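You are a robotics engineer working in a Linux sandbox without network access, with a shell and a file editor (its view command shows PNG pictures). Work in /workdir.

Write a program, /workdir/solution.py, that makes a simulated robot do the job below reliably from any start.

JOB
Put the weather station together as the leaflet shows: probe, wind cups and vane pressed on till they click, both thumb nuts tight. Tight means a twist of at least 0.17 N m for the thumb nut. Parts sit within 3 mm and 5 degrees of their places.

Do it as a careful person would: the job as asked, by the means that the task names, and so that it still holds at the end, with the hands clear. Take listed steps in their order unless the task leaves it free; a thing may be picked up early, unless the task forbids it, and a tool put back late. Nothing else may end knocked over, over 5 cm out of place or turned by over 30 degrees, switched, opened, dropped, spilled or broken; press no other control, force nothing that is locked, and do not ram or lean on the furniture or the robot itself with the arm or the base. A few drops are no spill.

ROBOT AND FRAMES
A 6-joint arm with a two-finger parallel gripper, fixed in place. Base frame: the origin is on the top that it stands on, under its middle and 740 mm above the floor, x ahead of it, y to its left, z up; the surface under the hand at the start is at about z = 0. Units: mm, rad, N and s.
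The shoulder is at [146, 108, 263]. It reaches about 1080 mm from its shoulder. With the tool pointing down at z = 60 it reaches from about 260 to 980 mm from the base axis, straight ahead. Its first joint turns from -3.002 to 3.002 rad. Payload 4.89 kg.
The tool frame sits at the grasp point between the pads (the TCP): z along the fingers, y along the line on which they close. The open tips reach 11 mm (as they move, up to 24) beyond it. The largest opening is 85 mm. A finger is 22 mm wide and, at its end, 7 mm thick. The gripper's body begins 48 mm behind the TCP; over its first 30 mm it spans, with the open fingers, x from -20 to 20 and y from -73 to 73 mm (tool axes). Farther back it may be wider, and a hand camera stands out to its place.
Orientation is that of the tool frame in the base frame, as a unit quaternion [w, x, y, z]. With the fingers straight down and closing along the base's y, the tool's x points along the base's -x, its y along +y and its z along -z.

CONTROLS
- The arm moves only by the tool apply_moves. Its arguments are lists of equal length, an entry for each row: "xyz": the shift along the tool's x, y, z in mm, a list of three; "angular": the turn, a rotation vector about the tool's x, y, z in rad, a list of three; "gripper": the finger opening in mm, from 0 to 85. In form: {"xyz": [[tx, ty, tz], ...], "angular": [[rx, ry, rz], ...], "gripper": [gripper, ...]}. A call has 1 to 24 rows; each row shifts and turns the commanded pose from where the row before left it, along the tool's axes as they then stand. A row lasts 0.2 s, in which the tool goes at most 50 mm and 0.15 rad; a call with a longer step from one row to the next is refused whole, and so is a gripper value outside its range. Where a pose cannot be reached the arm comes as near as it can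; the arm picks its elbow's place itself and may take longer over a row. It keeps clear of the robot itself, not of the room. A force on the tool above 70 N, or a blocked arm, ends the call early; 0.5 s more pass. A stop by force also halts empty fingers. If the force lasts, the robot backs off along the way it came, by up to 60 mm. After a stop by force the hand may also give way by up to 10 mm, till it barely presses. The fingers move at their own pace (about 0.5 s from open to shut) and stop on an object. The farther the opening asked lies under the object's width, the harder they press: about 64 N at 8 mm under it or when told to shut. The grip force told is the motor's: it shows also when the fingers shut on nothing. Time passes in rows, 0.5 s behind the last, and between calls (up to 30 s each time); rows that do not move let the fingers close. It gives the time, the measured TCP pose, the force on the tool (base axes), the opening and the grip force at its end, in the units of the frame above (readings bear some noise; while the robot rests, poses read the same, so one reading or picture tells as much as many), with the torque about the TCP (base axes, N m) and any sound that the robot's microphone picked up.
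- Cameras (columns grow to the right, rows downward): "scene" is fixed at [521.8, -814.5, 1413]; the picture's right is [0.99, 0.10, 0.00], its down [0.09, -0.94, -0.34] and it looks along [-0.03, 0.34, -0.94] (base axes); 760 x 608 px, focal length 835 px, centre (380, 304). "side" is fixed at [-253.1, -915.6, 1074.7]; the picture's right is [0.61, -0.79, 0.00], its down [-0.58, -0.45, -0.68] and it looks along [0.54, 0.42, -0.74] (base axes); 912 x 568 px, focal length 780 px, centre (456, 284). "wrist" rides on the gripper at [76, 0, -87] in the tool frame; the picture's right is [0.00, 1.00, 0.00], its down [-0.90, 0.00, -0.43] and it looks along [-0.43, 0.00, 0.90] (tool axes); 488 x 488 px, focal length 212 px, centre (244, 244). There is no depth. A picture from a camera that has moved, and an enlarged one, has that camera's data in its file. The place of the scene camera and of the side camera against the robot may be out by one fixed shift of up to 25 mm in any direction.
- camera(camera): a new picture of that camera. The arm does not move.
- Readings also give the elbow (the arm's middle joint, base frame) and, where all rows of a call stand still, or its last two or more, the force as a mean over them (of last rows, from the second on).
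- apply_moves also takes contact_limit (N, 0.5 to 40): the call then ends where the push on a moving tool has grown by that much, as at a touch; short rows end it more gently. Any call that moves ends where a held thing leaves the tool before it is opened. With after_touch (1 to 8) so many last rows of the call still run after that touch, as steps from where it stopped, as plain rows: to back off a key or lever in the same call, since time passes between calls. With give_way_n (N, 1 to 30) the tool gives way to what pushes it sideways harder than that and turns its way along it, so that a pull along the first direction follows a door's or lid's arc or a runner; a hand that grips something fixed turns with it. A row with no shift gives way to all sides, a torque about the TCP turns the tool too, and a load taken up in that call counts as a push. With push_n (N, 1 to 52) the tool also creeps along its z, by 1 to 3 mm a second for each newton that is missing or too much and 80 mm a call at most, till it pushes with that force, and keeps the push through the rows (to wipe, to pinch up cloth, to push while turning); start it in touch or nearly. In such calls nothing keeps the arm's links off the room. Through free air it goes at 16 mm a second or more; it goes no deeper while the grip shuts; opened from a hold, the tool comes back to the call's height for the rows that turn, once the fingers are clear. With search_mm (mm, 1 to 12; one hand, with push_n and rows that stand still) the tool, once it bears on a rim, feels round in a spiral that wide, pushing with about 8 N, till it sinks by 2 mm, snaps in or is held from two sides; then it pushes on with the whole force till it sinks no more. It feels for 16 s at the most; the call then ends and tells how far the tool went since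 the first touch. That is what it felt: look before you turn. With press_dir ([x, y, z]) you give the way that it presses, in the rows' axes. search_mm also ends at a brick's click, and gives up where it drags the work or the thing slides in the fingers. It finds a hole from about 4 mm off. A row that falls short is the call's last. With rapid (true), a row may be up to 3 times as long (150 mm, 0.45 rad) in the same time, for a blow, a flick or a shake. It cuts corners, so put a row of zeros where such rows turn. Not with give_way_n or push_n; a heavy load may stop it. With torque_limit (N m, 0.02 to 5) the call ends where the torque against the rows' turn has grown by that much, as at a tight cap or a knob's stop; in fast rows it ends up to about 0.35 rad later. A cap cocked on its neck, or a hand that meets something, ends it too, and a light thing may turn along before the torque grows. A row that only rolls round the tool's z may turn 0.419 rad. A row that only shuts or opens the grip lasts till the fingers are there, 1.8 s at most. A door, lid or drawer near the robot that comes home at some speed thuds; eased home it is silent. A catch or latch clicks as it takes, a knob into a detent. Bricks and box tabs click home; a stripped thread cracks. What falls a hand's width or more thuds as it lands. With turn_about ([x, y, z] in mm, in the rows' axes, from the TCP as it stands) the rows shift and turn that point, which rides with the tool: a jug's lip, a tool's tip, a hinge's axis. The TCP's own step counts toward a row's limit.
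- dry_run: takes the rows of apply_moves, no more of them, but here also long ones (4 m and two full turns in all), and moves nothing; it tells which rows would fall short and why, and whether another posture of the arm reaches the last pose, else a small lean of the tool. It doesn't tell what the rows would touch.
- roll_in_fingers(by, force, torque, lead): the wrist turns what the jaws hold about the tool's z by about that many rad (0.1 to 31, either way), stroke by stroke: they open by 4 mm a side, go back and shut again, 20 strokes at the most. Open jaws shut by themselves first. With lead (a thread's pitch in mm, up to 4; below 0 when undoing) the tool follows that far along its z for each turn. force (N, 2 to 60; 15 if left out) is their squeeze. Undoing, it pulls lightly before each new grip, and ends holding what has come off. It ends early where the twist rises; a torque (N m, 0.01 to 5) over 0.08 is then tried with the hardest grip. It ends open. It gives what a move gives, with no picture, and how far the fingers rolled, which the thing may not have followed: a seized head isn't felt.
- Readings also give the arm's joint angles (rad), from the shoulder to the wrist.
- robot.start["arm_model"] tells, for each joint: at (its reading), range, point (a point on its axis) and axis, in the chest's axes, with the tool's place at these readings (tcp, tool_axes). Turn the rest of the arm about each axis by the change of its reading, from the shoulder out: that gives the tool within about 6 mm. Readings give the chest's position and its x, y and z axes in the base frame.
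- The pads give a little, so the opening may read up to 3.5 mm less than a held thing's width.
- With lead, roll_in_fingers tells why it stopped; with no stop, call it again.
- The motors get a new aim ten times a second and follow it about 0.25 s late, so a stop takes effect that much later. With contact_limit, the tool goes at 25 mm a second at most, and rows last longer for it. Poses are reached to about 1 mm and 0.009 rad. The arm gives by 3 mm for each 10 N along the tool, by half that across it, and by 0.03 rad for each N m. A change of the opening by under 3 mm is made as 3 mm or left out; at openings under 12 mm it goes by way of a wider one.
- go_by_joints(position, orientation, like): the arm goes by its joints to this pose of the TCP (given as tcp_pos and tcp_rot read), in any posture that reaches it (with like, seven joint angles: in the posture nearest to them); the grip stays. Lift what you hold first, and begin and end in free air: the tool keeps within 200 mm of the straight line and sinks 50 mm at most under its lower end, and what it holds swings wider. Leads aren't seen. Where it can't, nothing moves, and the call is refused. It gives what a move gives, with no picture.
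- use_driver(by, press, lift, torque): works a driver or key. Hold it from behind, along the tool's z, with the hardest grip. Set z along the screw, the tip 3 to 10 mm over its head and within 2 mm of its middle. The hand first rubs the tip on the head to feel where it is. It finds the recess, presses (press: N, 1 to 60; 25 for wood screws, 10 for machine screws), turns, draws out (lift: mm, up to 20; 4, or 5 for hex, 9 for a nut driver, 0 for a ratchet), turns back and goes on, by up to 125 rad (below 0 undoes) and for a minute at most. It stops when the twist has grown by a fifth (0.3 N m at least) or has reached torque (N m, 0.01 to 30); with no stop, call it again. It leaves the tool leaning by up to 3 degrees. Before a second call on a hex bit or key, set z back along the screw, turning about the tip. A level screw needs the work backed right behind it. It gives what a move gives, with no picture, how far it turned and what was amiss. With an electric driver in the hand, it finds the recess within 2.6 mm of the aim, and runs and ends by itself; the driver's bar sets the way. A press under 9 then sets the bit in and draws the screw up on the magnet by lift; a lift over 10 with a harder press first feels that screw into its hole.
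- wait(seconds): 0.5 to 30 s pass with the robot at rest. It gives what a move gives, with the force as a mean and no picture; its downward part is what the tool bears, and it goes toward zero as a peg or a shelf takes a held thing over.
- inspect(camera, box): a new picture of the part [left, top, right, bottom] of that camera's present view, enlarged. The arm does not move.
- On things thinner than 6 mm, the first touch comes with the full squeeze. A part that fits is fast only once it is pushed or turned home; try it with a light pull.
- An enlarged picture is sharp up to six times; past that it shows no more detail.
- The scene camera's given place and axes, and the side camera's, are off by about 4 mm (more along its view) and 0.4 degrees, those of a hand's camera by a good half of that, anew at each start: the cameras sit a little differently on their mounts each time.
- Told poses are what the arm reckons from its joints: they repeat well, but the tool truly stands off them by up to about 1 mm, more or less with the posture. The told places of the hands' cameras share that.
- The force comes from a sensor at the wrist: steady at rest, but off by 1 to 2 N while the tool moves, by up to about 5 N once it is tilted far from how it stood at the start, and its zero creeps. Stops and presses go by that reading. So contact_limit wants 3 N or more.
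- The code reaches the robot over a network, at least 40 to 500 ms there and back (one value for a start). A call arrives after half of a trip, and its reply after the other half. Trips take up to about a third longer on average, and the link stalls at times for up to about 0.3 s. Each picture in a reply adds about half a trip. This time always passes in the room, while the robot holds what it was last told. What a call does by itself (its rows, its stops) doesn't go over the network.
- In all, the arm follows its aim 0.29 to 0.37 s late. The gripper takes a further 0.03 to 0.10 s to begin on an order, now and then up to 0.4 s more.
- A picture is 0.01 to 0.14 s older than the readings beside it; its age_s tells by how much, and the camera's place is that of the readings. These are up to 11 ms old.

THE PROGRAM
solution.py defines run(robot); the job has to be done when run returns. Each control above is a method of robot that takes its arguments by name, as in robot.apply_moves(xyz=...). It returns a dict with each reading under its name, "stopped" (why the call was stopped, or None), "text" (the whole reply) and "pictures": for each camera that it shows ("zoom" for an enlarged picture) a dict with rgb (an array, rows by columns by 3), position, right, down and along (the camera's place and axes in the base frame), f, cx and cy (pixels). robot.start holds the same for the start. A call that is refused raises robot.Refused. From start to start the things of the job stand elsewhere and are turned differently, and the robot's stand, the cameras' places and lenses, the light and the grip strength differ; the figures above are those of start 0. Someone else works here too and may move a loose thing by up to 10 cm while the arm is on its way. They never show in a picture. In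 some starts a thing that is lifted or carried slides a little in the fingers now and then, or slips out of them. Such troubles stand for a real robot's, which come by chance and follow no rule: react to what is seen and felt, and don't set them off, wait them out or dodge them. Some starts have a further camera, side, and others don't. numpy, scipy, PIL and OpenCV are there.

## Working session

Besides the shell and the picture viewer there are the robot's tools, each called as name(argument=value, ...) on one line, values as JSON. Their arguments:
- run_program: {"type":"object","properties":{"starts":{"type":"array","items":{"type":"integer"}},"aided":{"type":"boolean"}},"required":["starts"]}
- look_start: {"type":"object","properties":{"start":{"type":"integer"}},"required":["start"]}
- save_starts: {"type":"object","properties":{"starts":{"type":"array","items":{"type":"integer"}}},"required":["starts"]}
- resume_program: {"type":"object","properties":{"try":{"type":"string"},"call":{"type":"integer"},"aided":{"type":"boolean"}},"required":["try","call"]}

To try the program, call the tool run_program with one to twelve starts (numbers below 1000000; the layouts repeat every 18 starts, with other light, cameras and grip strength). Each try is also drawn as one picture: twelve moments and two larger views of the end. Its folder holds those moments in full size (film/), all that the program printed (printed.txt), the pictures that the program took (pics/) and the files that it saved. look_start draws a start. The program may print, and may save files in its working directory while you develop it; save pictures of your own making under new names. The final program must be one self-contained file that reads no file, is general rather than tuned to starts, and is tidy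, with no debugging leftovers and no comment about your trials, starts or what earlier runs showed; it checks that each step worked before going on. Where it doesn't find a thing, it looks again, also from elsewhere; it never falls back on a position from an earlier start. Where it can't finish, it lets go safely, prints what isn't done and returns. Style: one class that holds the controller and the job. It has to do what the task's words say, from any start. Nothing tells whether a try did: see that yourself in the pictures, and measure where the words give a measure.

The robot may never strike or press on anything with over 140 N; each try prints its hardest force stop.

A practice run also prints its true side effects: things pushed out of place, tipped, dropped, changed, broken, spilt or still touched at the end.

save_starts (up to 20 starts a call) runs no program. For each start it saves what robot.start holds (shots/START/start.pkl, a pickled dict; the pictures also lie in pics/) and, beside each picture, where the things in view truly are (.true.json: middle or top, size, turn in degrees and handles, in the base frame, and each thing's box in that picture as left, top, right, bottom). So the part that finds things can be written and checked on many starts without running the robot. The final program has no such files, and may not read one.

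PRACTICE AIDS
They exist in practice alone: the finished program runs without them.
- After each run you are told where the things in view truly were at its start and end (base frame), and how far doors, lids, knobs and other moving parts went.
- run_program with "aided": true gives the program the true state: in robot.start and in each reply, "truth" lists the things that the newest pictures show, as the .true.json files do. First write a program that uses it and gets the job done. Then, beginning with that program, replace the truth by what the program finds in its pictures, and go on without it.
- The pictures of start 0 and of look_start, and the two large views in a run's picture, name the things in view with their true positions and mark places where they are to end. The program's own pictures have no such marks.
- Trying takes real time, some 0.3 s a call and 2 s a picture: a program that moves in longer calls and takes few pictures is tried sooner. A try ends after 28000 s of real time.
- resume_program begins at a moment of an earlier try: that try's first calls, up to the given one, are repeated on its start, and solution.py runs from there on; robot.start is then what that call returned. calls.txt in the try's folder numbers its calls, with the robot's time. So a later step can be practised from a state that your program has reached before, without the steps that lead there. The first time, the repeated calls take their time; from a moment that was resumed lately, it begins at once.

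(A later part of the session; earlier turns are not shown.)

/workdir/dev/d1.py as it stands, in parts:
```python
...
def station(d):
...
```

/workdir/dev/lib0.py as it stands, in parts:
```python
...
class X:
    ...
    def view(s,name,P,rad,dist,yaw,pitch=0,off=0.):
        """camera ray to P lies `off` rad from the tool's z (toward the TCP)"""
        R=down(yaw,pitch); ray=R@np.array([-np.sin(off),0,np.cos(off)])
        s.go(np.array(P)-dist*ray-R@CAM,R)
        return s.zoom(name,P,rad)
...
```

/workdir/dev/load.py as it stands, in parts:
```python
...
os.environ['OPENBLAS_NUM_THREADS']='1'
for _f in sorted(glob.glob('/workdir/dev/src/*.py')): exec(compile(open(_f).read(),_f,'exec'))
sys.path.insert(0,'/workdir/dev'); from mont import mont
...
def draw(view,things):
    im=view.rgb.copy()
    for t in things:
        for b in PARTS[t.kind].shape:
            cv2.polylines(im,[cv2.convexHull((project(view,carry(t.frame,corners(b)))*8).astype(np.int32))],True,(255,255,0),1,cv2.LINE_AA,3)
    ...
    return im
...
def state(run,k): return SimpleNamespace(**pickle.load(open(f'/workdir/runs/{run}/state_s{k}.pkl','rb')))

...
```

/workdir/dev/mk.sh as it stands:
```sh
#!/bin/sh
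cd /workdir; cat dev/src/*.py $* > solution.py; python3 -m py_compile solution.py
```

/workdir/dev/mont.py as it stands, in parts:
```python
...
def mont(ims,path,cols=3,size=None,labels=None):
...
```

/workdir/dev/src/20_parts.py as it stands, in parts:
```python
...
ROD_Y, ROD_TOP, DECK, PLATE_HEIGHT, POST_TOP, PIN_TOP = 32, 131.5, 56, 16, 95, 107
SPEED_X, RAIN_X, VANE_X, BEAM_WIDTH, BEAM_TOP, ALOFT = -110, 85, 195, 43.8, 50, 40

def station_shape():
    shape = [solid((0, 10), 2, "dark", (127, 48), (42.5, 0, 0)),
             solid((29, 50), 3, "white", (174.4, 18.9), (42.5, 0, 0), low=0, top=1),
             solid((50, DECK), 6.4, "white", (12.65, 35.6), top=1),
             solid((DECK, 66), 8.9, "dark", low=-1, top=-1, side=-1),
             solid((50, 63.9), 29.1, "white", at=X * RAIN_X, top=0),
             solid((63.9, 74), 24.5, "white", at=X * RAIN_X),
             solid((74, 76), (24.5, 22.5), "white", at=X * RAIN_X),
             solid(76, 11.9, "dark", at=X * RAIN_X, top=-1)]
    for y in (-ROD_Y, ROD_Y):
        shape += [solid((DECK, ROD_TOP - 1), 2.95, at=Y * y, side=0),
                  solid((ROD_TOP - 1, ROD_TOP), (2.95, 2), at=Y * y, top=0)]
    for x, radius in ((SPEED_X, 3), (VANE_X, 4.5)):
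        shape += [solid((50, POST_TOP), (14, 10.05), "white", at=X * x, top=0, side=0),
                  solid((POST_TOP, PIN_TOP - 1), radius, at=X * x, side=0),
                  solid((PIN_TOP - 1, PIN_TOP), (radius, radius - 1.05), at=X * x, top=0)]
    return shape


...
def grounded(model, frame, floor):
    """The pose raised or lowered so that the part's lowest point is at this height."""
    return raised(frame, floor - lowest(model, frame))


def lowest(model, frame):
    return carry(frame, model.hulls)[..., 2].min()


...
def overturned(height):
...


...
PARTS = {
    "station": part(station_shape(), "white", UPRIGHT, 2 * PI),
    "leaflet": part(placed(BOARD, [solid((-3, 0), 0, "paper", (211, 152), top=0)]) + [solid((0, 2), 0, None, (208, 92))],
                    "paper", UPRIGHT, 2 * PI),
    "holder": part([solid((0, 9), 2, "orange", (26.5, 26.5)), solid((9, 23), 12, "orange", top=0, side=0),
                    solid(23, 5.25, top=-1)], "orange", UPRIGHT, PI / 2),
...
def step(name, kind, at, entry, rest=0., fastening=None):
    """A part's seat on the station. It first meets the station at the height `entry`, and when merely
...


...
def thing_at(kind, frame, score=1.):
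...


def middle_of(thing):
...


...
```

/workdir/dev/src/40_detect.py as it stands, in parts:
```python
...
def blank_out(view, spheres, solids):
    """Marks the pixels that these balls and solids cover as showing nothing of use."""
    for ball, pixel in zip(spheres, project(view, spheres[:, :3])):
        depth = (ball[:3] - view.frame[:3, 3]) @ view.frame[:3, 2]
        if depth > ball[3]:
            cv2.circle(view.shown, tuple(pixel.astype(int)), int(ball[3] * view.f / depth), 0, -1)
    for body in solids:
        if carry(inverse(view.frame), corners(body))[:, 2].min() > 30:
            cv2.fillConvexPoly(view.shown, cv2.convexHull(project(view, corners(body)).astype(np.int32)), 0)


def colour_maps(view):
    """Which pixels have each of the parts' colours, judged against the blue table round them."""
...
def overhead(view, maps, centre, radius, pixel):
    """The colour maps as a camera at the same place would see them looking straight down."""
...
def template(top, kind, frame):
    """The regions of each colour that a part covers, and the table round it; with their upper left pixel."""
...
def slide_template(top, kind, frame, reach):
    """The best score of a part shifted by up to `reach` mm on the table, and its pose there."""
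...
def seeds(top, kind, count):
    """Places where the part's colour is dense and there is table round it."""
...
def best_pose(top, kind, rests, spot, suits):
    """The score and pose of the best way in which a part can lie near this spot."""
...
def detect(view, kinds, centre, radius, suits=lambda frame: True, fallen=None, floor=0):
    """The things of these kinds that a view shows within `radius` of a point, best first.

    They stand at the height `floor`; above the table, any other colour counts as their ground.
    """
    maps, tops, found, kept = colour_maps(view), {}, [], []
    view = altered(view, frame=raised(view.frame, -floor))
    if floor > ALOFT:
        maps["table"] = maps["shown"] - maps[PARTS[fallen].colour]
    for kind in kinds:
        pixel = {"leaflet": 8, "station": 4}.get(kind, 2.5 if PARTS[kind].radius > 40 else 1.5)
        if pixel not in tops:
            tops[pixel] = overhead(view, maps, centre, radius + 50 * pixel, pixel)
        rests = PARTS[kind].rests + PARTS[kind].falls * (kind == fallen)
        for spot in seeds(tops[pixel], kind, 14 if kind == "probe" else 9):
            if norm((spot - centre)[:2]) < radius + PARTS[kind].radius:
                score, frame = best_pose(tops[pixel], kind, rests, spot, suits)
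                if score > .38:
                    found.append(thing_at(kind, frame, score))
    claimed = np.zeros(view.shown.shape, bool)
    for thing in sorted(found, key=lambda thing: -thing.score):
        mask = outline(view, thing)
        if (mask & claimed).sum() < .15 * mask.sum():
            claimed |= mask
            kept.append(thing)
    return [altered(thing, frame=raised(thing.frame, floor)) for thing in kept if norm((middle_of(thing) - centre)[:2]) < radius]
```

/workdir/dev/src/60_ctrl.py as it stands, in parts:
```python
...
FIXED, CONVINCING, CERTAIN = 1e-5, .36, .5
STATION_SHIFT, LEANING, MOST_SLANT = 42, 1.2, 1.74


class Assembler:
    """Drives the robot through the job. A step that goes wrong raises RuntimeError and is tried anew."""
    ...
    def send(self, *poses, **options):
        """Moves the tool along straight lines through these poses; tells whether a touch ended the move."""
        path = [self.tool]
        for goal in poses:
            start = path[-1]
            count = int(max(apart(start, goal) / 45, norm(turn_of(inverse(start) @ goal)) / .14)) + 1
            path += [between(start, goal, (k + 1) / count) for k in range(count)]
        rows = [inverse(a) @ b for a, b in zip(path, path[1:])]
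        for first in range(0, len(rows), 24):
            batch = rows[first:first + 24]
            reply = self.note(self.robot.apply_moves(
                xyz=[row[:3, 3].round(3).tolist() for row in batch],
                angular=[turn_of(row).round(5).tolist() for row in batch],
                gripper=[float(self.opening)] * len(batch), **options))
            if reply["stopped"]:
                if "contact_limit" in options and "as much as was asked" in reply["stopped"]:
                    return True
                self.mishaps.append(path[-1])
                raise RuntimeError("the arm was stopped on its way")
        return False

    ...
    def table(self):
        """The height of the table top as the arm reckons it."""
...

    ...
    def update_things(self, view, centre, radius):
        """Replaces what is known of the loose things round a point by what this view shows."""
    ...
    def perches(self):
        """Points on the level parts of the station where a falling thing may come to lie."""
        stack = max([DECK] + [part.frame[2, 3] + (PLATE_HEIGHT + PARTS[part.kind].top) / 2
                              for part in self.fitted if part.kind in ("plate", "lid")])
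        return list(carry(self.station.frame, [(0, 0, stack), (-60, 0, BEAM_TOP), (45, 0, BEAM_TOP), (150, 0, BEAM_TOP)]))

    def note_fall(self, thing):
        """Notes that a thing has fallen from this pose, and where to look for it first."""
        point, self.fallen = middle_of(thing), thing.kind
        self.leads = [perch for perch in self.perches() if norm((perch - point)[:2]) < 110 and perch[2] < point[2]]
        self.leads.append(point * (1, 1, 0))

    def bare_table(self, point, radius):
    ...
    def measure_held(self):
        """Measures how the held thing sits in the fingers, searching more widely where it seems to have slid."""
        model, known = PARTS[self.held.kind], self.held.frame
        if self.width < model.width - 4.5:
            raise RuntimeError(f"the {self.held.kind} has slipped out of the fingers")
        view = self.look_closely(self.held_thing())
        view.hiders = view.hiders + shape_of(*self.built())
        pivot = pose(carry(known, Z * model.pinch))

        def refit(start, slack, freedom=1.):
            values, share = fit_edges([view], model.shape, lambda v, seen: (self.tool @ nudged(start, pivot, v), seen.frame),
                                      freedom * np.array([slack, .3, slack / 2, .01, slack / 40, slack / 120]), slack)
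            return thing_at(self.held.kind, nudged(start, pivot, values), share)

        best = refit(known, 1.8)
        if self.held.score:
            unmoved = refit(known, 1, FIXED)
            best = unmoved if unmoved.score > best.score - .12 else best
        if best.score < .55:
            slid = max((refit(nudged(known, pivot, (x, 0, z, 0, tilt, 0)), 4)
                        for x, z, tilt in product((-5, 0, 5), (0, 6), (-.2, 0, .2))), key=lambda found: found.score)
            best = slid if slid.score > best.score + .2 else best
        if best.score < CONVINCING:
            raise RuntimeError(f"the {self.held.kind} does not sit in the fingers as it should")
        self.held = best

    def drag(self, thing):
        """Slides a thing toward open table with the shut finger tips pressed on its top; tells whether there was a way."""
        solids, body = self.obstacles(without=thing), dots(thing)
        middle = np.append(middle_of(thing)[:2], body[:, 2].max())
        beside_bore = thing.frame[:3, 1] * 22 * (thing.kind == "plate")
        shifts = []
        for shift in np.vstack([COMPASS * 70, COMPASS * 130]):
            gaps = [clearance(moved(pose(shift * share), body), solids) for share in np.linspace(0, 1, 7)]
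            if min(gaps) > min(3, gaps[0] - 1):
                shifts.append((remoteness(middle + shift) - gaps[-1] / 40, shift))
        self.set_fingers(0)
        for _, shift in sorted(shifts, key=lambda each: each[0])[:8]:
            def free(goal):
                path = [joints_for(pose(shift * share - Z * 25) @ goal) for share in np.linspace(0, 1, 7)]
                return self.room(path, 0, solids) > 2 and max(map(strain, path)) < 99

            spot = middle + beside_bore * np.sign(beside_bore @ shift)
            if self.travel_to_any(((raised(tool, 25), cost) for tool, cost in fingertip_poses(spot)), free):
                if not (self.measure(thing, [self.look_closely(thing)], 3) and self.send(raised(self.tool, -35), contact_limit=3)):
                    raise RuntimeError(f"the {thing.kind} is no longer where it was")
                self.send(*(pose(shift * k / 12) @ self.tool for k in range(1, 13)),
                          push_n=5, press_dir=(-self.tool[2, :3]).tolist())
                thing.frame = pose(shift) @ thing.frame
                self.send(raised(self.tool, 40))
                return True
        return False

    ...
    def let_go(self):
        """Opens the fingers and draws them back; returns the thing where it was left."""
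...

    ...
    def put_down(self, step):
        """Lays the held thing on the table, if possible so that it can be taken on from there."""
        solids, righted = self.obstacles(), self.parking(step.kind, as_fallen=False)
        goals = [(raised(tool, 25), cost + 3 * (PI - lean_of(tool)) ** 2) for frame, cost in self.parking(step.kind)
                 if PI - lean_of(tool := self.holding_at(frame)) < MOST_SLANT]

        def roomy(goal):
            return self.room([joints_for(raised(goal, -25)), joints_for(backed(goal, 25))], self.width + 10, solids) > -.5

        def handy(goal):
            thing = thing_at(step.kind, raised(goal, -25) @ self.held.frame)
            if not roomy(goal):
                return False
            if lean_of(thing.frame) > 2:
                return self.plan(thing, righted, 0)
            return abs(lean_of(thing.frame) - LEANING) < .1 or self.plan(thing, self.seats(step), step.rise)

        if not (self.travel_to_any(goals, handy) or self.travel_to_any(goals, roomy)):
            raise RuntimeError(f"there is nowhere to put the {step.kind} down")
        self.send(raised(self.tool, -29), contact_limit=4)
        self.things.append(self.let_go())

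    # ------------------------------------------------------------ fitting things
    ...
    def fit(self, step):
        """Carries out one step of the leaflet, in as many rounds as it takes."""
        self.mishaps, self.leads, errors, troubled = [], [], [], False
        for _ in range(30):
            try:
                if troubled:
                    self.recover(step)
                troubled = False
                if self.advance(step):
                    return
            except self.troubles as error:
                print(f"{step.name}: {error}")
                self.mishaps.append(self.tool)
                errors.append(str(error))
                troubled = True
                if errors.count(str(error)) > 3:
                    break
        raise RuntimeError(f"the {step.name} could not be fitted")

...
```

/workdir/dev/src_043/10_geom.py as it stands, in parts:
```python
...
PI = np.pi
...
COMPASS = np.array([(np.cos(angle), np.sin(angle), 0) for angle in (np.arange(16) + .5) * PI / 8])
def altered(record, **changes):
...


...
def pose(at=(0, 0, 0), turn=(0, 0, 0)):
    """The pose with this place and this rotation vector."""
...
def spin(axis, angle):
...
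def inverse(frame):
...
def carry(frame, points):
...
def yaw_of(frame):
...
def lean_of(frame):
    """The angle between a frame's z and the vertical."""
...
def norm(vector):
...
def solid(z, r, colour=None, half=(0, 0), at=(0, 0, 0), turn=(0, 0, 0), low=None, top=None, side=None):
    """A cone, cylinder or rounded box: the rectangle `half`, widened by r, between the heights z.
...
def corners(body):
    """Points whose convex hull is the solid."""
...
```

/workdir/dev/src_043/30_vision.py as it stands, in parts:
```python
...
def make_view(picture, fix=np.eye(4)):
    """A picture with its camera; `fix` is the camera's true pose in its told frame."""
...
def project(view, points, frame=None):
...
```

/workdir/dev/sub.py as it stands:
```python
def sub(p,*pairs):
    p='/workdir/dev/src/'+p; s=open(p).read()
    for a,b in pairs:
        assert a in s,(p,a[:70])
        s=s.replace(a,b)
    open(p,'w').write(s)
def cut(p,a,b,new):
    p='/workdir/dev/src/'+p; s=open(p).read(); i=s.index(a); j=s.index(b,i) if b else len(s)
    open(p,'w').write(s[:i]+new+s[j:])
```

```bash
cd /workdir; grep -n "stop=" runs/048_start1*/log.txt | grep -v "stop=None\|TOUCH" | cut -c1-420; grep -n "^!\|DROP\|>fit\|>drag\|>uncover\|>make_way\|  at \|>slide" runs/048_start163/log.txt | cut -c1-200
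```

```text
runs/048_start163/log.txt:118:  #194 t396.0 apply_moves {} z[657.8, -314.9, 177.9] F[0.6, 0.1, 0.5] T[0.0, 0.08, -0.02] w48.0 stop=stopped in row 10: the held thing left the tool {}
runs/048_start163/log.txt:161:  #262 t542.9 apply_moves {} z[503.6, -311.4, 199.3] F[0.3, 0.5, 0.3] T[-0.05, 0.04, 0.0] w44.8 stop=stopped in row 16: the held thing left the tool {'mean force': [-0.34, -0.2, 0.14]}
runs/048_start170/log.txt:134:  #220 t434.2 apply_moves {} z[242.6, -307.3, 149.4] F[0.6, -1.1, 0.9] T[0.18, 0.08, 0.01] w47.2 stop=stopped in row 4: the held thing left the tool {}
runs/048_start170/log.txt:186:  #309 t586.1 apply_moves {} z[381.7, 118.7, 73.9] F[0.6, -1.0, 0.4] T[0.15, 0.09, 0.01] w17.6 stop=stopped in row 2: the held thing left the tool {}
runs/048_start170/log.txt:265:  #448 t878.5 apply_moves {'contact_limit': 10} z[686.5, 257.0, 129.6] F[0.8, -1.1, 0.7] T[0.15, 0.11, 0.0] w17.3 stop=stopped in row 2: the held thing left the tool {}
14:>fit probe #25
20:  at [ 697. -184.    8.] r 663.0
44:>fit louver plate 1 #72
47:  at [718.  27.   8.] r 658.0
53:DROP plate at [149.  -1. 106.]
54:DROP landed [(array([-274.,    6.,    8.]), 0), (array([149.,  -1.,  58.]), 0), (array([-310., -251.,    8.]), 0)]
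55:!set_on RuntimeError('DROPPED') tcp [ 372. -220.  159.] F [ 0.1  0.8 -0.5]
71:  at [ 372. -220.   58.] r 382.0
83:  at [656. -45.   8.] r 597.0
105:>fit louver plate 2 #175
111:  at [ 793. -265.    8.] r 779.0
119:!check_station RuntimeError('the arm was stopped on its way') tcp [ 658. -315.  178.] F [0.6 0.1 0.5]
120:!set_on RuntimeError('the arm was stopped on its way') tcp [ 658. -315.  178.] F [0.6 0.1 0.5]
132:  at [ 664. -288.    8.] r 669.0
133:>make_way louver plate 2 plate #211
134:>drag plate #211
142:  at [ 677. -231.    8.] r 659.0
154:  at [630. -27.   8.] r 571.0
162:!check_station RuntimeError('the arm was stopped on its way') tcp [ 504. -311.  199.] F [0.3 0.5 0.3]
163:!set_on RuntimeError('the arm was stopped on its way') tcp [ 504. -311.  199.] F [0.3 0.5 0.3]
179:  at [851. -13.   8.] r 791.0
196:>fit louver plate 3 #314
231:!find RuntimeError('no loose plate is to be seen') tcp [ 142. -317.  114.] F [1.5 0.8 0.7]
280:  at [ 393. -303.    9.] r 451.0
281:>make_way louver plate 3 plate #457
282:>drag plate #457
283:>uncover plate #458
284:!uncover RuntimeError('the fingers cannot get at the plate') tcp [ 349. -300.  137.] F [0.4 0.5 0.2]
321:!find RuntimeError('no loose plate is to be seen') tcp [ 937. -364.  189.] F [0.3 0.9 0.3]
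362:!find RuntimeError('no loose plate is to be seen') tcp [ 926. -350.  184.] F [ 0.5  0.3 -0.2]
403:!find RuntimeError('no loose plate is to be seen') tcp [ 132. -307.  126.] F [2.4 0.7 0.3]
404:!fit RuntimeError('the louver plate 3 could not be fitted') tcp [ 132. -307.  126.] F [2.4 0.7 0.3]
```

View /workdir/runs/048_start163/film.png

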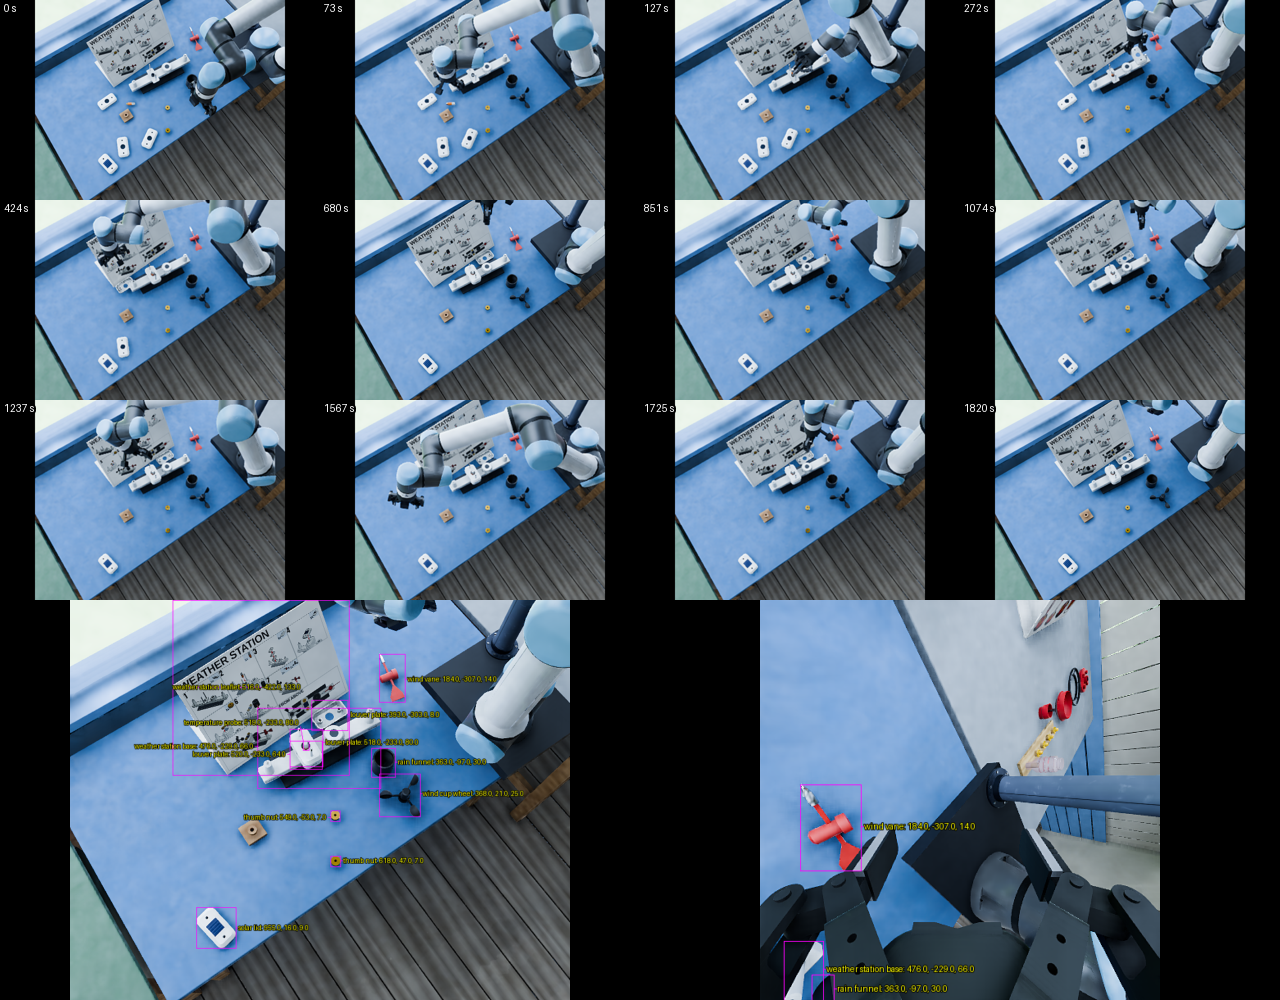

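```bash
cd /workdir && sed -n '163,180p;196,232p' runs/048_start163/log.txt | cut -c1-110 | grep -v "among 0\|^  fit.* among" ; ls runs/048_start163/pics | grep png | sed -n '60,130p' | tr '\n' ' '
```

```text
!set_on RuntimeError('the arm was stopped on its way') tcp [ 504. -311.  199.] F [0.3 0.5 0.3]
>recover louver plate 2 #262
  fit79 measure 0.71 [ 0.1  -0.06  0.  ] [-0.  0. -0.] 
>find plate #268
  at [851. -13.   8.] r 791.0
>pick plate  #289
>fit louver plate 3 #314
>find plate #314
>survey #320
!find RuntimeError('no loose plate is to be seen') tcp [ 142. -317.  114.] F [1.5 0.8 0.7]
>recover louver plate 3 #378
240_zoom.png 242_zoom.png 245_wrist.png 246_zoom.png 248_zoom.png 251_zoom.png 258_wrist.png 259_zoom.png 261_zoom.png 264_zoom.png 277_zoom.png 286_wrist.png 287_zoom.png 289_zoom.png 293_zoom.png 302_zoom.png 309_wrist.png 313_wrist.png 315_wrist.png 316_zoom.png 318_zoom.png 320_wrist.png 322_wrist.png 323_zoom.png 325_zoom.png 329_wrist.png 330_zoom.png 332_zoom.png 335_zoom.png 342_zoom.png 345_zoom.png 347_zoom.png 358_zoom.png 361_wrist.png 362_zoom.png 364_zoom.png 367_scene.png 370_scene.png 372_wrist.png 373_zoom.png 375_zoom.png 378_wrist.png 379_zoom.png 381_zoom.png 384_wrist.png 385_zoom.png 387_zoom.png 388_zoom.png 390_zoom.png 392_wrist.png 393_zoom.png 395_zoom.png 398_wrist.png 400_wrist.png 401_zoom.png 403_zoom.png 405_wrist.png 407_wrist.png 409_wrist.png 412_wrist.png 415_wrist.png 416_zoom.png 418_zoom.png 421_wrist.png 423_wrist.png 426_wrist.png 432_wrist.png 434_wrist.png 435_zoom.png 437_zoom.png 440_wrist.png 
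```

```bash
cd /workdir && python3 - <<'E'
import sys,cv2; sys.path.insert(0,'dev'); from mont import mont
n='313_wrist 315_wrist 316_zoom 318_zoom 320_wrist 322_wrist 323_zoom 329_wrist 361_wrist 362_zoom 372_wrist 378_wrist 384_wrist 392_wrist 398_wrist'.split()
mont([cv2.imread(f'runs/048_start163/pics/{k}.png')[...,::-1] for k in n],'dev/view/a.png',5,size=340,labels=n)
E
```

```text
(no output)
```

View /workdir/dev/view/a.png

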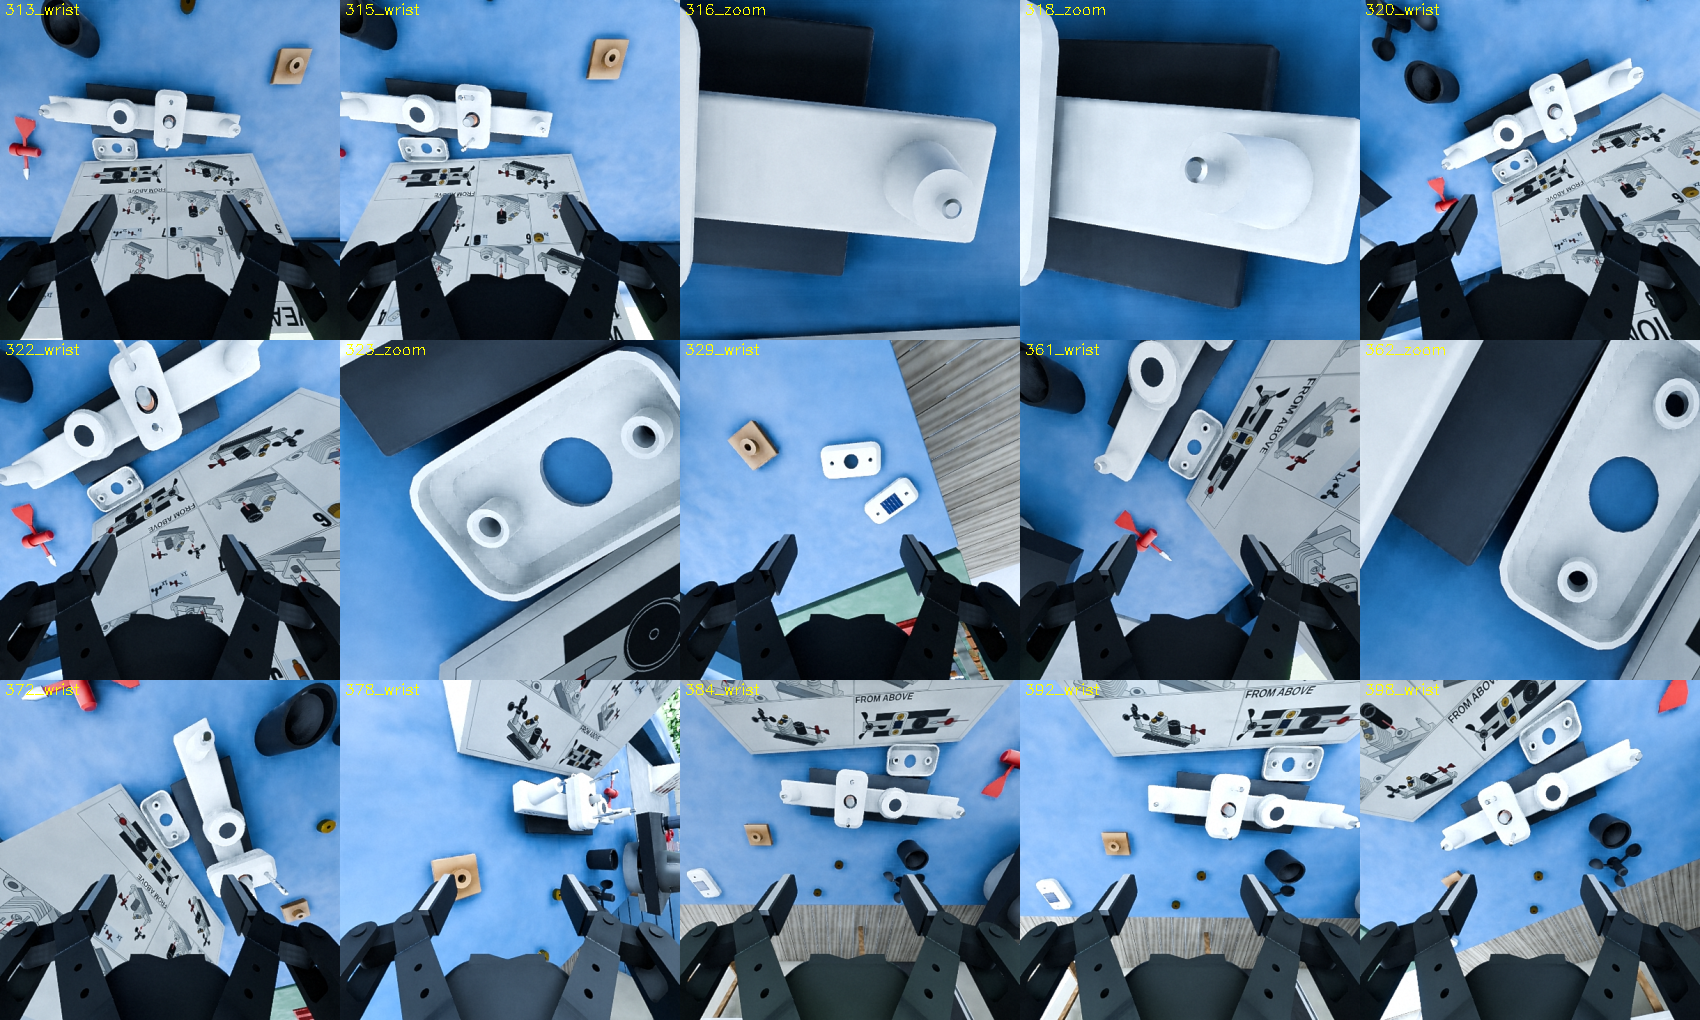

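```bash
cd /workdir && sed -n '166,179p' runs/048_start163/log.txt | cut -c1-110; cat > dev/t_gap.py <<'E'
exec(open('/workdir/dev/load.py').read())
run='048_start163'; S=state(run,3); A=Assembler.__new__(Assembler); vars(A).update(vars(S)); ims=[]
def P(n):
    p=json.load(open(f'runs/{run}/pics/{n}.json')); p['rgb']=cv2.imread(f'runs/{run}/pics/{n}.png')[...,::-1].copy(); return make_view(p,S.fixes['wrist'])
print(A.leaflet.frame[:3,3],np.degrees(yaw_of(A.leaflet.frame)),A.leaflet_measured)
for n in ('322_wrist','361_wrist','372_wrist','398_wrist','315_wrist'):
    v=P(n); A.things=[]
    F=[t for t in A.update_things(v,np.array([420,-300,0.]),190) if t.kind=='plate']
    print(n,[(middle_of(t).round().tolist(),round(float(t.score),2),np.degrees(lean_of(t.frame)).round(),np.degrees(yaw_of(t.frame)).round()) for t in F])
    im=draw(altered(v,rgb=(v.rgb*(.5+.5*v.shown[...,None])).astype(np.uint8)),F); ims.append(im)
mont(ims,'dev/view/a.png',3)
E
python3 dev/t_gap.py
```

```text
>find plate #268
  fit81 among 0.00 [0. 0. 0.] [] 
  among 0.2 lean 180.0
  fit83 among 0.00 [0. 0. 0.] [] 
  among 0.12 lean 180.0
  fit85 among 0.05 [0. 0. 0.] [] 
  among 0.13 lean 180.0
  fit87 among 0.05 [0. 0. 0.] [] 
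  among 0.09 lean 180.0
  fit89 among 0.99 [0. 0. 0.] [] 
  among 0.99 lean 0.0
  fit91 among 0.99 [0. 0. 0.] [] 
  among 0.99 lean 0.0
  at [851. -13.   8.] r 791.0
[ 5.16988645e+02 -4.21272681e+02  7.40763917e-07] -176.8732708272208 True
322_wrist [([367.0, -312.0, 8.0], 0.41, np.float64(180.0), np.float64(0.0))]
361_wrist [([368.0, -280.0, 8.0], 0.44, np.float64(180.0), np.float64(170.0))]
372_wrist [([364.0, -304.0, 8.0], 0.42, np.float64(180.0), np.float64(-7.0))]
398_wrist []
315_wrist [([368.0, -302.0, 8.0], 0.38, np.float64(180.0), np.float64(3.0))]
```

View /workdir/dev/view/a.png

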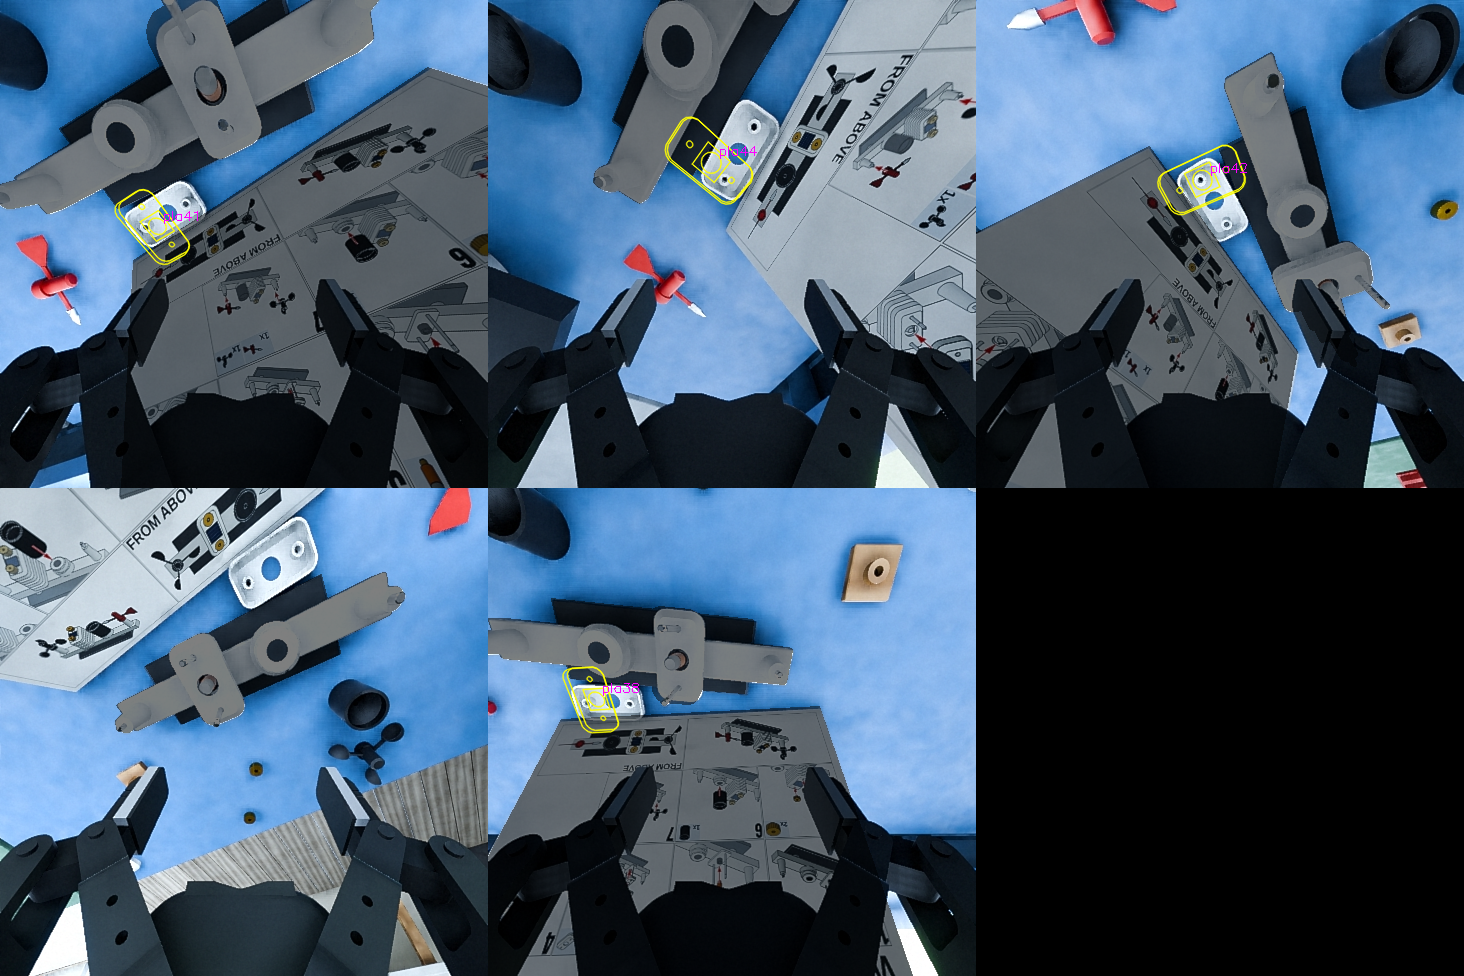

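```bash
cd /workdir && cat >> dev/t_gap.py <<'E'
T=pose((393,-303,0),Z*np.radians(91))@overturned(16)
for n in ('322_wrist','361_wrist','372_wrist','398_wrist','315_wrist'):
    v=P(n); A.things=[]; A.update_things(v,np.array([420,-300,0.]),190)
    top=overhead(v,colour_maps(v),np.array([420,-300,0.]),190+125,2.5)
    print(n,'seeds',[s[:2].round().tolist() for s in seeds(top,'plate',9)][:4],'true',[round(float(slide_template(top,'plate',f,6)[0]),2) for f in (T,pose((393,-303,0),Z*np.radians(-91))@overturned(16),pose((393,-303,0),Z*np.radians(-91)))])
    reg,low=template(top,'plate',T)
    out={}
    for k,r in reg.items():
        w=lambda nm: cv2.warpAffine(top.maps[nm],np.c_[np.eye(2),-low].astype(float),r.shape[::-1])
        out[k]=(int(r.sum()),round(float((w(k)*r).sum()/r.sum()),2),round(float((w('shown')*r).sum()/r.sum()),2),round(float((w('white')*r).sum()/r.sum()),2))
    print('   ',out)
E
python3 dev/t_gap.py | tail -10
```

```text
322_wrist seeds [[151.0, -353.0], [336.0, -299.0]] true [0.71, 0.71, 0.14]
    {'white': (1009, 0.73, 0.96, 0.73), 'table': (392, 0.34, 0.49, 0.02)}
361_wrist seeds [[157.0, -375.0], [298.0, -360.0], [337.0, -309.0]] true [0.46, 0.46, 0.12]
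    {'white': (996, 0.84, 0.99, 0.84), 'table': (386, 0.35, 0.78, 0.15)}
372_wrist seeds [[340.0, -304.0], [173.0, -372.0]] true [0.8, 0.78, 0.2]
    {'white': (1007, 0.79, 0.94, 0.79), 'table': (387, 0.34, 0.46, 0.01)}
398_wrist seeds [[726.0, -141.0], [706.0, -328.0], [655.0, -331.0], [345.0, -311.0]] true [0.32, 0.33, 0.08]
    {'white': (972, 0.84, 0.99, 0.84), 'table': (382, 0.35, 0.8, 0.29)}
315_wrist seeds [[334.0, -302.0]] true [0.69, 0.7, 0.14]
    {'white': (1047, 0.64, 0.9, 0.64), 'table': (392, 0.34, 0.43, 0.0)}
```

```bash
cd /workdir && python3 - <<'E'
exec(open('/workdir/dev/sub.py').read())
sub('40_detect.py',
('''        if carry(inverse(view.frame), corners(body))[:, 2].min() > 30:
            cv2.fillConvexPoly(view.shown, cv2.convexHull(project(view, corners(body)).astype(np.int32)), 0)
''','''        points = corners(body)
        depths = carry(inverse(view.frame), points)[:, 2:] - 30
        ahead = depths[:, 0] > 0
        if ahead.any():
            shares = depths[ahead, None] / (depths[ahead, None] - depths[~ahead])
            cuts = points[ahead, None] + shares * (points[~ahead] - points[ahead, None])
            pixels = project(view, np.vstack([points[ahead], cuts.reshape(-1, 3)]))
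            cv2.fillConvexPoly(view.shown, cv2.convexHull(pixels.astype(np.int32)), 0)
'''),
('''                if score > .38:
''','''                if .25 < score < .6:
                    again = best_pose(tops[pixel], kind, rests, carry(frame, PARTS[kind].middle), suits)
                    score, frame = again if again[0] > score + .1 else (score, frame)
                if score > .38:
'''))
sub('20_parts.py',
('SPEED_X, RAIN_X, VANE_X, BEAM_WIDTH, BEAM_TOP, ALOFT = -110, 85, 195, 43.8, 50, 40','SPEED_X, RAIN_X, VANE_X, BEAM_WIDTH, BEAM_TOP, FOOT_TOP, ALOFT = -110, 85, 195, 43.8, 50, 10, 6'),
('solid((0, 10), 2, "dark", (127, 48)','solid((0, FOOT_TOP), 2, "dark", (127, 48)'))
sub('60_ctrl.py',
('''                self.mishaps.append(path[-1])
                raise RuntimeError("the arm was stopped on its way")
''','''                if "left the tool" in reply["stopped"]:
                    raise RuntimeError(SLIPPED)
                self.mishaps.append(path[-1])
                raise RuntimeError("the arm was stopped on its way")
'''),
('''raise RuntimeError(f"the {self.held.kind} has slipped out of the fingers")''','raise RuntimeError(SLIPPED)'),
('''STATION_SHIFT, LEANING, MOST_SLANT = 42, 1.2, 1.74
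''','''STATION_SHIFT, LEANING, MOST_SLANT = 42, 1.2, 1.74
SLIPPED = "it has slipped out of the fingers"
'''),
('''                if errors.count(str(error)) > 3:
''','''                if errors.count(str(error)) > 3 and str(error) != SLIPPED:
'''),
('''        return list(carry(self.station.frame, [(0, 0, stack), (-60, 0, BEAM_TOP), (45, 0, BEAM_TOP), (150, 0, BEAM_TOP)]))
''','''        points = [(0, 0, stack)] + [(x, 0, BEAM_TOP) for x in (-60, 45, 150)]
        if PARTS[self.fallen].radius < 30:
            points += product((-25, 110), (-40, 40), [FOOT_TOP])
        return list(carry(self.station.frame, points))
'''),
('''        self.leads = [perch for perch in self.perches() if norm((perch - point)[:2]) < 110 and perch[2] < point[2]]
        self.leads.append(point * (1, 1, 0))
''','''        perches = [perch for perch in self.perches() if norm((perch - point)[:2]) < 110 and perch[2] < point[2]]
        self.leads = [point * (1, 1, 0), *perches]
'''),
('''        for shift in np.vstack([COMPASS * 70, COMPASS * 130]):
''','''        for far, turn in product((70, 130), np.arange(16) * PI / 8):
            shift = (self.station.frame @ spin(Z, turn))[:3, 0] * far
'''))
E
grep -n "ALOFT" dev/src/*.py | cut -c1-190; python3 dev/t_gap.py | sed -n 2,6p; sed -n 1,30p dev/t_det.py
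```

```text
dev/src/20_parts.py:9:SPEED_X, RAIN_X, VANE_X, BEAM_WIDTH, BEAM_TOP, FOOT_TOP, ALOFT = -110, 85, 195, 43.8, 50, 10, 6
dev/src/40_detect.py:162:    if floor > ALOFT:
dev/src/60_ctrl.py:387:        aloft = point[2] > ALOFT
dev/src/60_ctrl.py:393:            self.things = [thing for thing in self.things if foot_of(thing)[2] < ALOFT]
dev/src/60_ctrl.py:473:        floor = foot_of(thing)[2] + 1 if foot_of(thing)[2] > ALOFT else self.table()
dev/src/60_ctrl.py:516:        self.send(raised(self.tool, ROD_TOP + 2 - floor if floor > ALOFT else 2), contact_limit=10)
322_wrist [([394.0, -304.0, 8.0], 0.71, np.float64(180.0), np.float64(88.0))]
361_wrist [([393.0, -302.0, 8.0], 0.79, np.float64(180.0), np.float64(90.0))]
372_wrist [([393.0, -304.0, 8.0], 0.8, np.float64(180.0), np.float64(92.0))]
398_wrist []
315_wrist [([392.0, -305.0, 8.0], 0.7, np.float64(180.0), np.float64(90.0))]
exec(open('/workdir/dev/load.py').read())
cam=sys.argv[1]; ims=[]
for s in eval(sys.argv[2]):
    S=start(s)
    if cam not in S['pictures']: continue
    v=make_view(S['pictures'][cam]); t0=time.time(); q=np.delete(S['joint angles'],2)
    B=np.vstack([arm_balls(q),moved(links(q)[-1],hand_balls(85))])
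    blank_out(v,B+(0,0,0,15),STAND)
    st=detect(v,['station'],np.array([60.,0,0]),1100)
    if not st: print(s,'no station'); continue
    c=middle_of(st[0]); T=truth(s)
    lf=detect(v,['leaflet'],c,600,lambda f: unit((c-f[:3,3])[:2])@-f[:2,1]>.5)[:1]
    blank_out(v,np.zeros((0,4)),[b for t in st[:1]+lf for b in placed(t.frame,PARTS[t.kind].shape[:1 if t.kind=='leaflet' else 99])])
    ps=detect(v,[k for k in PARTS if k not in('station','leaflet')],c,750)
    off=c-np.array([t for t in T if t['kind']=='station'][0]['centre']); off[2]=0
    out=[];used=set()
    for th in st+lf+ps:
        m=[(norm(((th.frame[:3,3] if th.kind=='leaflet' else middle_of(th))-off-t['centre'])[:2]),i) for i,t in enumerate(T) if t['kind']==th.kind]
        if m and min(m)[0]<45:
            i=min(m)[1]; used.add(i); dy=np.degrees(wrap(yaw_of(th.frame)-np.radians(T[i]['yaw']+(90 if th.kind=='probe' else 0)),PARTS[th.kind].period or 2*PI)) if th.kind not in('nut','funnel') else 0
            if th.score<.55 or min(m)[0]>(22 if th.kind!='wheel' else 30) or abs(dy)>6: out.append(f"{th.kind}{th.score:.2f}/d{min(m)[0]:.0f}/a{dy:.0f}")
        else: out.append(f"FP:{th.kind}{th.score:.2f}")
    print(s,f'{time.time()-t0:.1f}s',' '.join(out),'MISS',[t['kind'] for i,t in enumerate(T) if i not in used])
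    ims.append(draw(v,st+lf+ps))
mont(ims[:6],'/workdir/dev/view/a.png',3,600)
```

```bash
cd /workdir && python3 - <<'E'
exec(open('/workdir/dev/sub.py').read())
sub('60_ctrl.py',
('self.leads = [point * (1, 1, 0), *perches]','self.leads = [*perches, point * (1, 1, 0)]'),
('''        self.things.append(self.let_go())
''','''        self.things.append(thing_at(step.kind, grounded(PARTS[step.kind], self.let_go().frame, self.table())))
'''))
E
(python3 dev/t_det.py scene "range(0,45,2)" > /tmp/d1.txt &  python3 dev/t_det.py scene "range(1,45,2)" > /tmp/d2.txt; wait); cat /tmp/d1.txt /tmp/d2.txt | sort -n | cut -c1-170; python3 - <<'E'
exec(open('/workdir/dev/load.py').read())
for k,m in PARTS.items(): print(k,[round(lowest(m,r),1) for r in m.rests+m.falls],round(m.radius))
E
```

```text
0 10.6s FP:funnel0.44 MISS []
1 8.3s  MISS ['wheel', 'vane']
2 13.7s FP:leaflet0.86 probe0.68/d3/a-6 holder0.53/d6/a-45 MISS ['plate']
3 11.2s FP:leaflet0.55 probe0.73/d2/a7 MISS ['leaflet']
4 12.5s FP:holder0.81 MISS []
5 9.7s nut0.53/d3/a0 nut0.44/d3/a0 MISS []
6 10.6s FP:station0.42 MISS []
7 12.9s leaflet0.65/d23/a-7 MISS []
8 9.9s  MISS ['plate', 'plate']
9 11.4s FP:holder0.79 nut0.47/d4/a0 MISS ['probe']
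10 10.2s probe0.75/d5/a-89 MISS ['plate']
11 10.1s  MISS ['plate', 'plate', 'holder']
12 10.7s FP:holder0.42 MISS []
13 11.4s  MISS ['probe', 'holder']
14 12.2s FP:leaflet0.80 MISS []
15 11.9s FP:holder0.74 MISS ['funnel']
16 13.4s FP:leaflet0.51 nut0.44/d2/a0 MISS ['plate', 'leaflet']
17 13.4s  MISS []
18 12.2s  MISS []
19 9.5s  MISS []
20 12.0s FP:leaflet0.80 nut0.52/d2/a0 FP:holder0.38 MISS []
21 12.9s  MISS []
22 12.8s FP:station0.41 FP:holder0.83 MISS []
23 12.2s  MISS []
24 9.3s  MISS []
25 9.6s FP:funnel0.49 MISS ['plate', 'plate', 'lid', 'nut', 'holder']
26 13.5s FP:funnel0.44 MISS []
27 13.6s FP:station0.48 FP:holder0.75 MISS ['probe']
28 12.0s FP:leaflet0.46 FP:holder0.78 probe0.77/d5/a-86 MISS ['plate', 'leaflet']
29 10.9s FP:lid0.41 MISS ['lid']
30 12.0s FP:holder0.41 MISS []
31 11.9s holder0.78/d3/a-7 MISS ['lid']
32 11.4s FP:leaflet0.63 MISS []
33 9.2s FP:holder0.73 probe0.73/d2/a-9 FP:wheel0.39 MISS ['funnel']
34 11.3s leaflet0.62/d8/a11 MISS []
35 13.2s FP:leaflet0.73 nut0.50/d2/a0 MISS ['plate', 'probe', 'leaflet', 'holder']
36 5.1s station0.40/d0/a-2 FP:leaflet0.83 FP:funnel0.87 FP:nut0.81 FP:vane0.79 wheel0.73/d34/a0 FP:nut0.65 FP:lid0.41 FP:lid0.40 MISS ['plate', 'plate', 'plate', 'lid', '
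37 10.3s FP:leaflet0.60 holder0.43/d5/a10 MISS ['leaflet']
38 12.4s FP:leaflet0.82 MISS ['plate', 'holder']
39 12.5s FP:probe0.42 MISS []
40 12.3s FP:holder0.80 MISS []
41 11.3s  MISS []
42 11.2s leaflet0.60/d24/a-6 nut0.49/d3/a0 MISS []
43 12.2s  MISS []
44 10.8s nut0.50/d1/a0 MISS []
station [np.float64(0.0)] 182
leaflet [np.float64(-1.3)] 266
holder [np.float64(0.0)] 41
probe [np.float64(0.1)] 24
plate [np.float64(0.0), np.float64(-0.0)] 53
lid [np.float64(0.0), np.float64(-0.0)] 53
nut [np.float64(0.0), np.float64(0.2), np.float64(-0.0)] 14
funnel [np.float64(0.0), np.float64(0.6)] 42
wheel [np.float64(0.0)] 67
vane [np.float64(-0.2), np.float64(-0.2), np.float64(0.0)] 76
```

```bash
cd /workdir && sed 's#/workdir/dev/src/#/workdir/dev/src_043/#' dev/load.py > /tmp/load_old.py && sed 's#/workdir/dev/load.py#/tmp/load_old.py#' dev/t_det.py > /tmp/t_det_old.py && (python3 /tmp/t_det_old.py scene "range(0,45,2)" > /tmp/o1.txt &  python3 /tmp/t_det_old.py scene "range(1,45,2)" > /tmp/o2.txt; wait); diff <(cat /tmp/o1.txt /tmp/o2.txt | sort -n | sed -E 's/ [0-9.]+s / /' | cut -c1-150) <(cat /tmp/d1.txt /tmp/d2.txt | sort -n | sed -E 's/ [0-9.]+s / /'| cut -c1-150); head -3 /tmp/o1.txt; cat dev/drop.py
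```

```text
27c27
< 26  MISS []
---
> 26 FP:funnel0.44 MISS []
37c37
< 36 station0.40/d0/a-2 FP:leaflet0.83 FP:funnel0.86 FP:nut0.80 FP:vane0.79 wheel0.73/d34/a0 FP:nut0.65 FP:lid0.40 MISS ['plate', 'plate', 'plate', 'lid
---
> 36 station0.40/d0/a-2 FP:leaflet0.83 FP:funnel0.87 FP:nut0.81 FP:vane0.79 wheel0.73/d34/a0 FP:nut0.65 FP:lid0.41 FP:lid0.40 MISS ['plate', 'plate', 'p
0 8.6s FP:funnel0.44 MISS []
2 9.8s FP:leaflet0.86 probe0.68/d3/a-6 holder0.53/d6/a-45 MISS ['plate']
4 9.9s FP:holder0.81 MISS []


# dev: lets the held thing fall at a random moment of its first carry
DROPS=lambda A,rng: rng.random()<.55
_send=Assembler.send; _travel=Assembler.travel; _D={}
def travel(self,goal):
    if self.held and self.done not in _D and apart(self.tool,goal)>100:
        rng=np.random.default_rng(int(abs(self.station.frame[0,3])*1000)+self.done); _D[self.done]=DROPS(self,rng)
        if _D[self.done]: self._drop=rng.random()
    return _travel(self,goal)
def send(self,*poses,**o):
    u=getattr(self,'_drop',None)
    if u is None or len(poses)<4: return _send(self,*poses,**o)
    self._drop=None
    d=np.cumsum([apart(a,b) for a,b in zip((self.tool,)+poses,poses)]); k=int(np.searchsorted(d,u*d[-1]))
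    _send(self,*poses[:k+1]); was=self.opening
    log('DROP',self.held.kind,'u',round(u,2),'at',carry(inverse(self.station.frame),middle_of(self.held_thing())).round())
    self.set_fingers(min(85,PARTS[self.held.kind].width+14)); self.set_fingers(was)
    raise RuntimeError('DROPPED')
Assembler.travel=travel; Assembler.send=send
```

```bash
cd /workdir; dev/mk.sh dev/hooks.py dev/drop.py dev/e6.py
```

```text
(no output)
```

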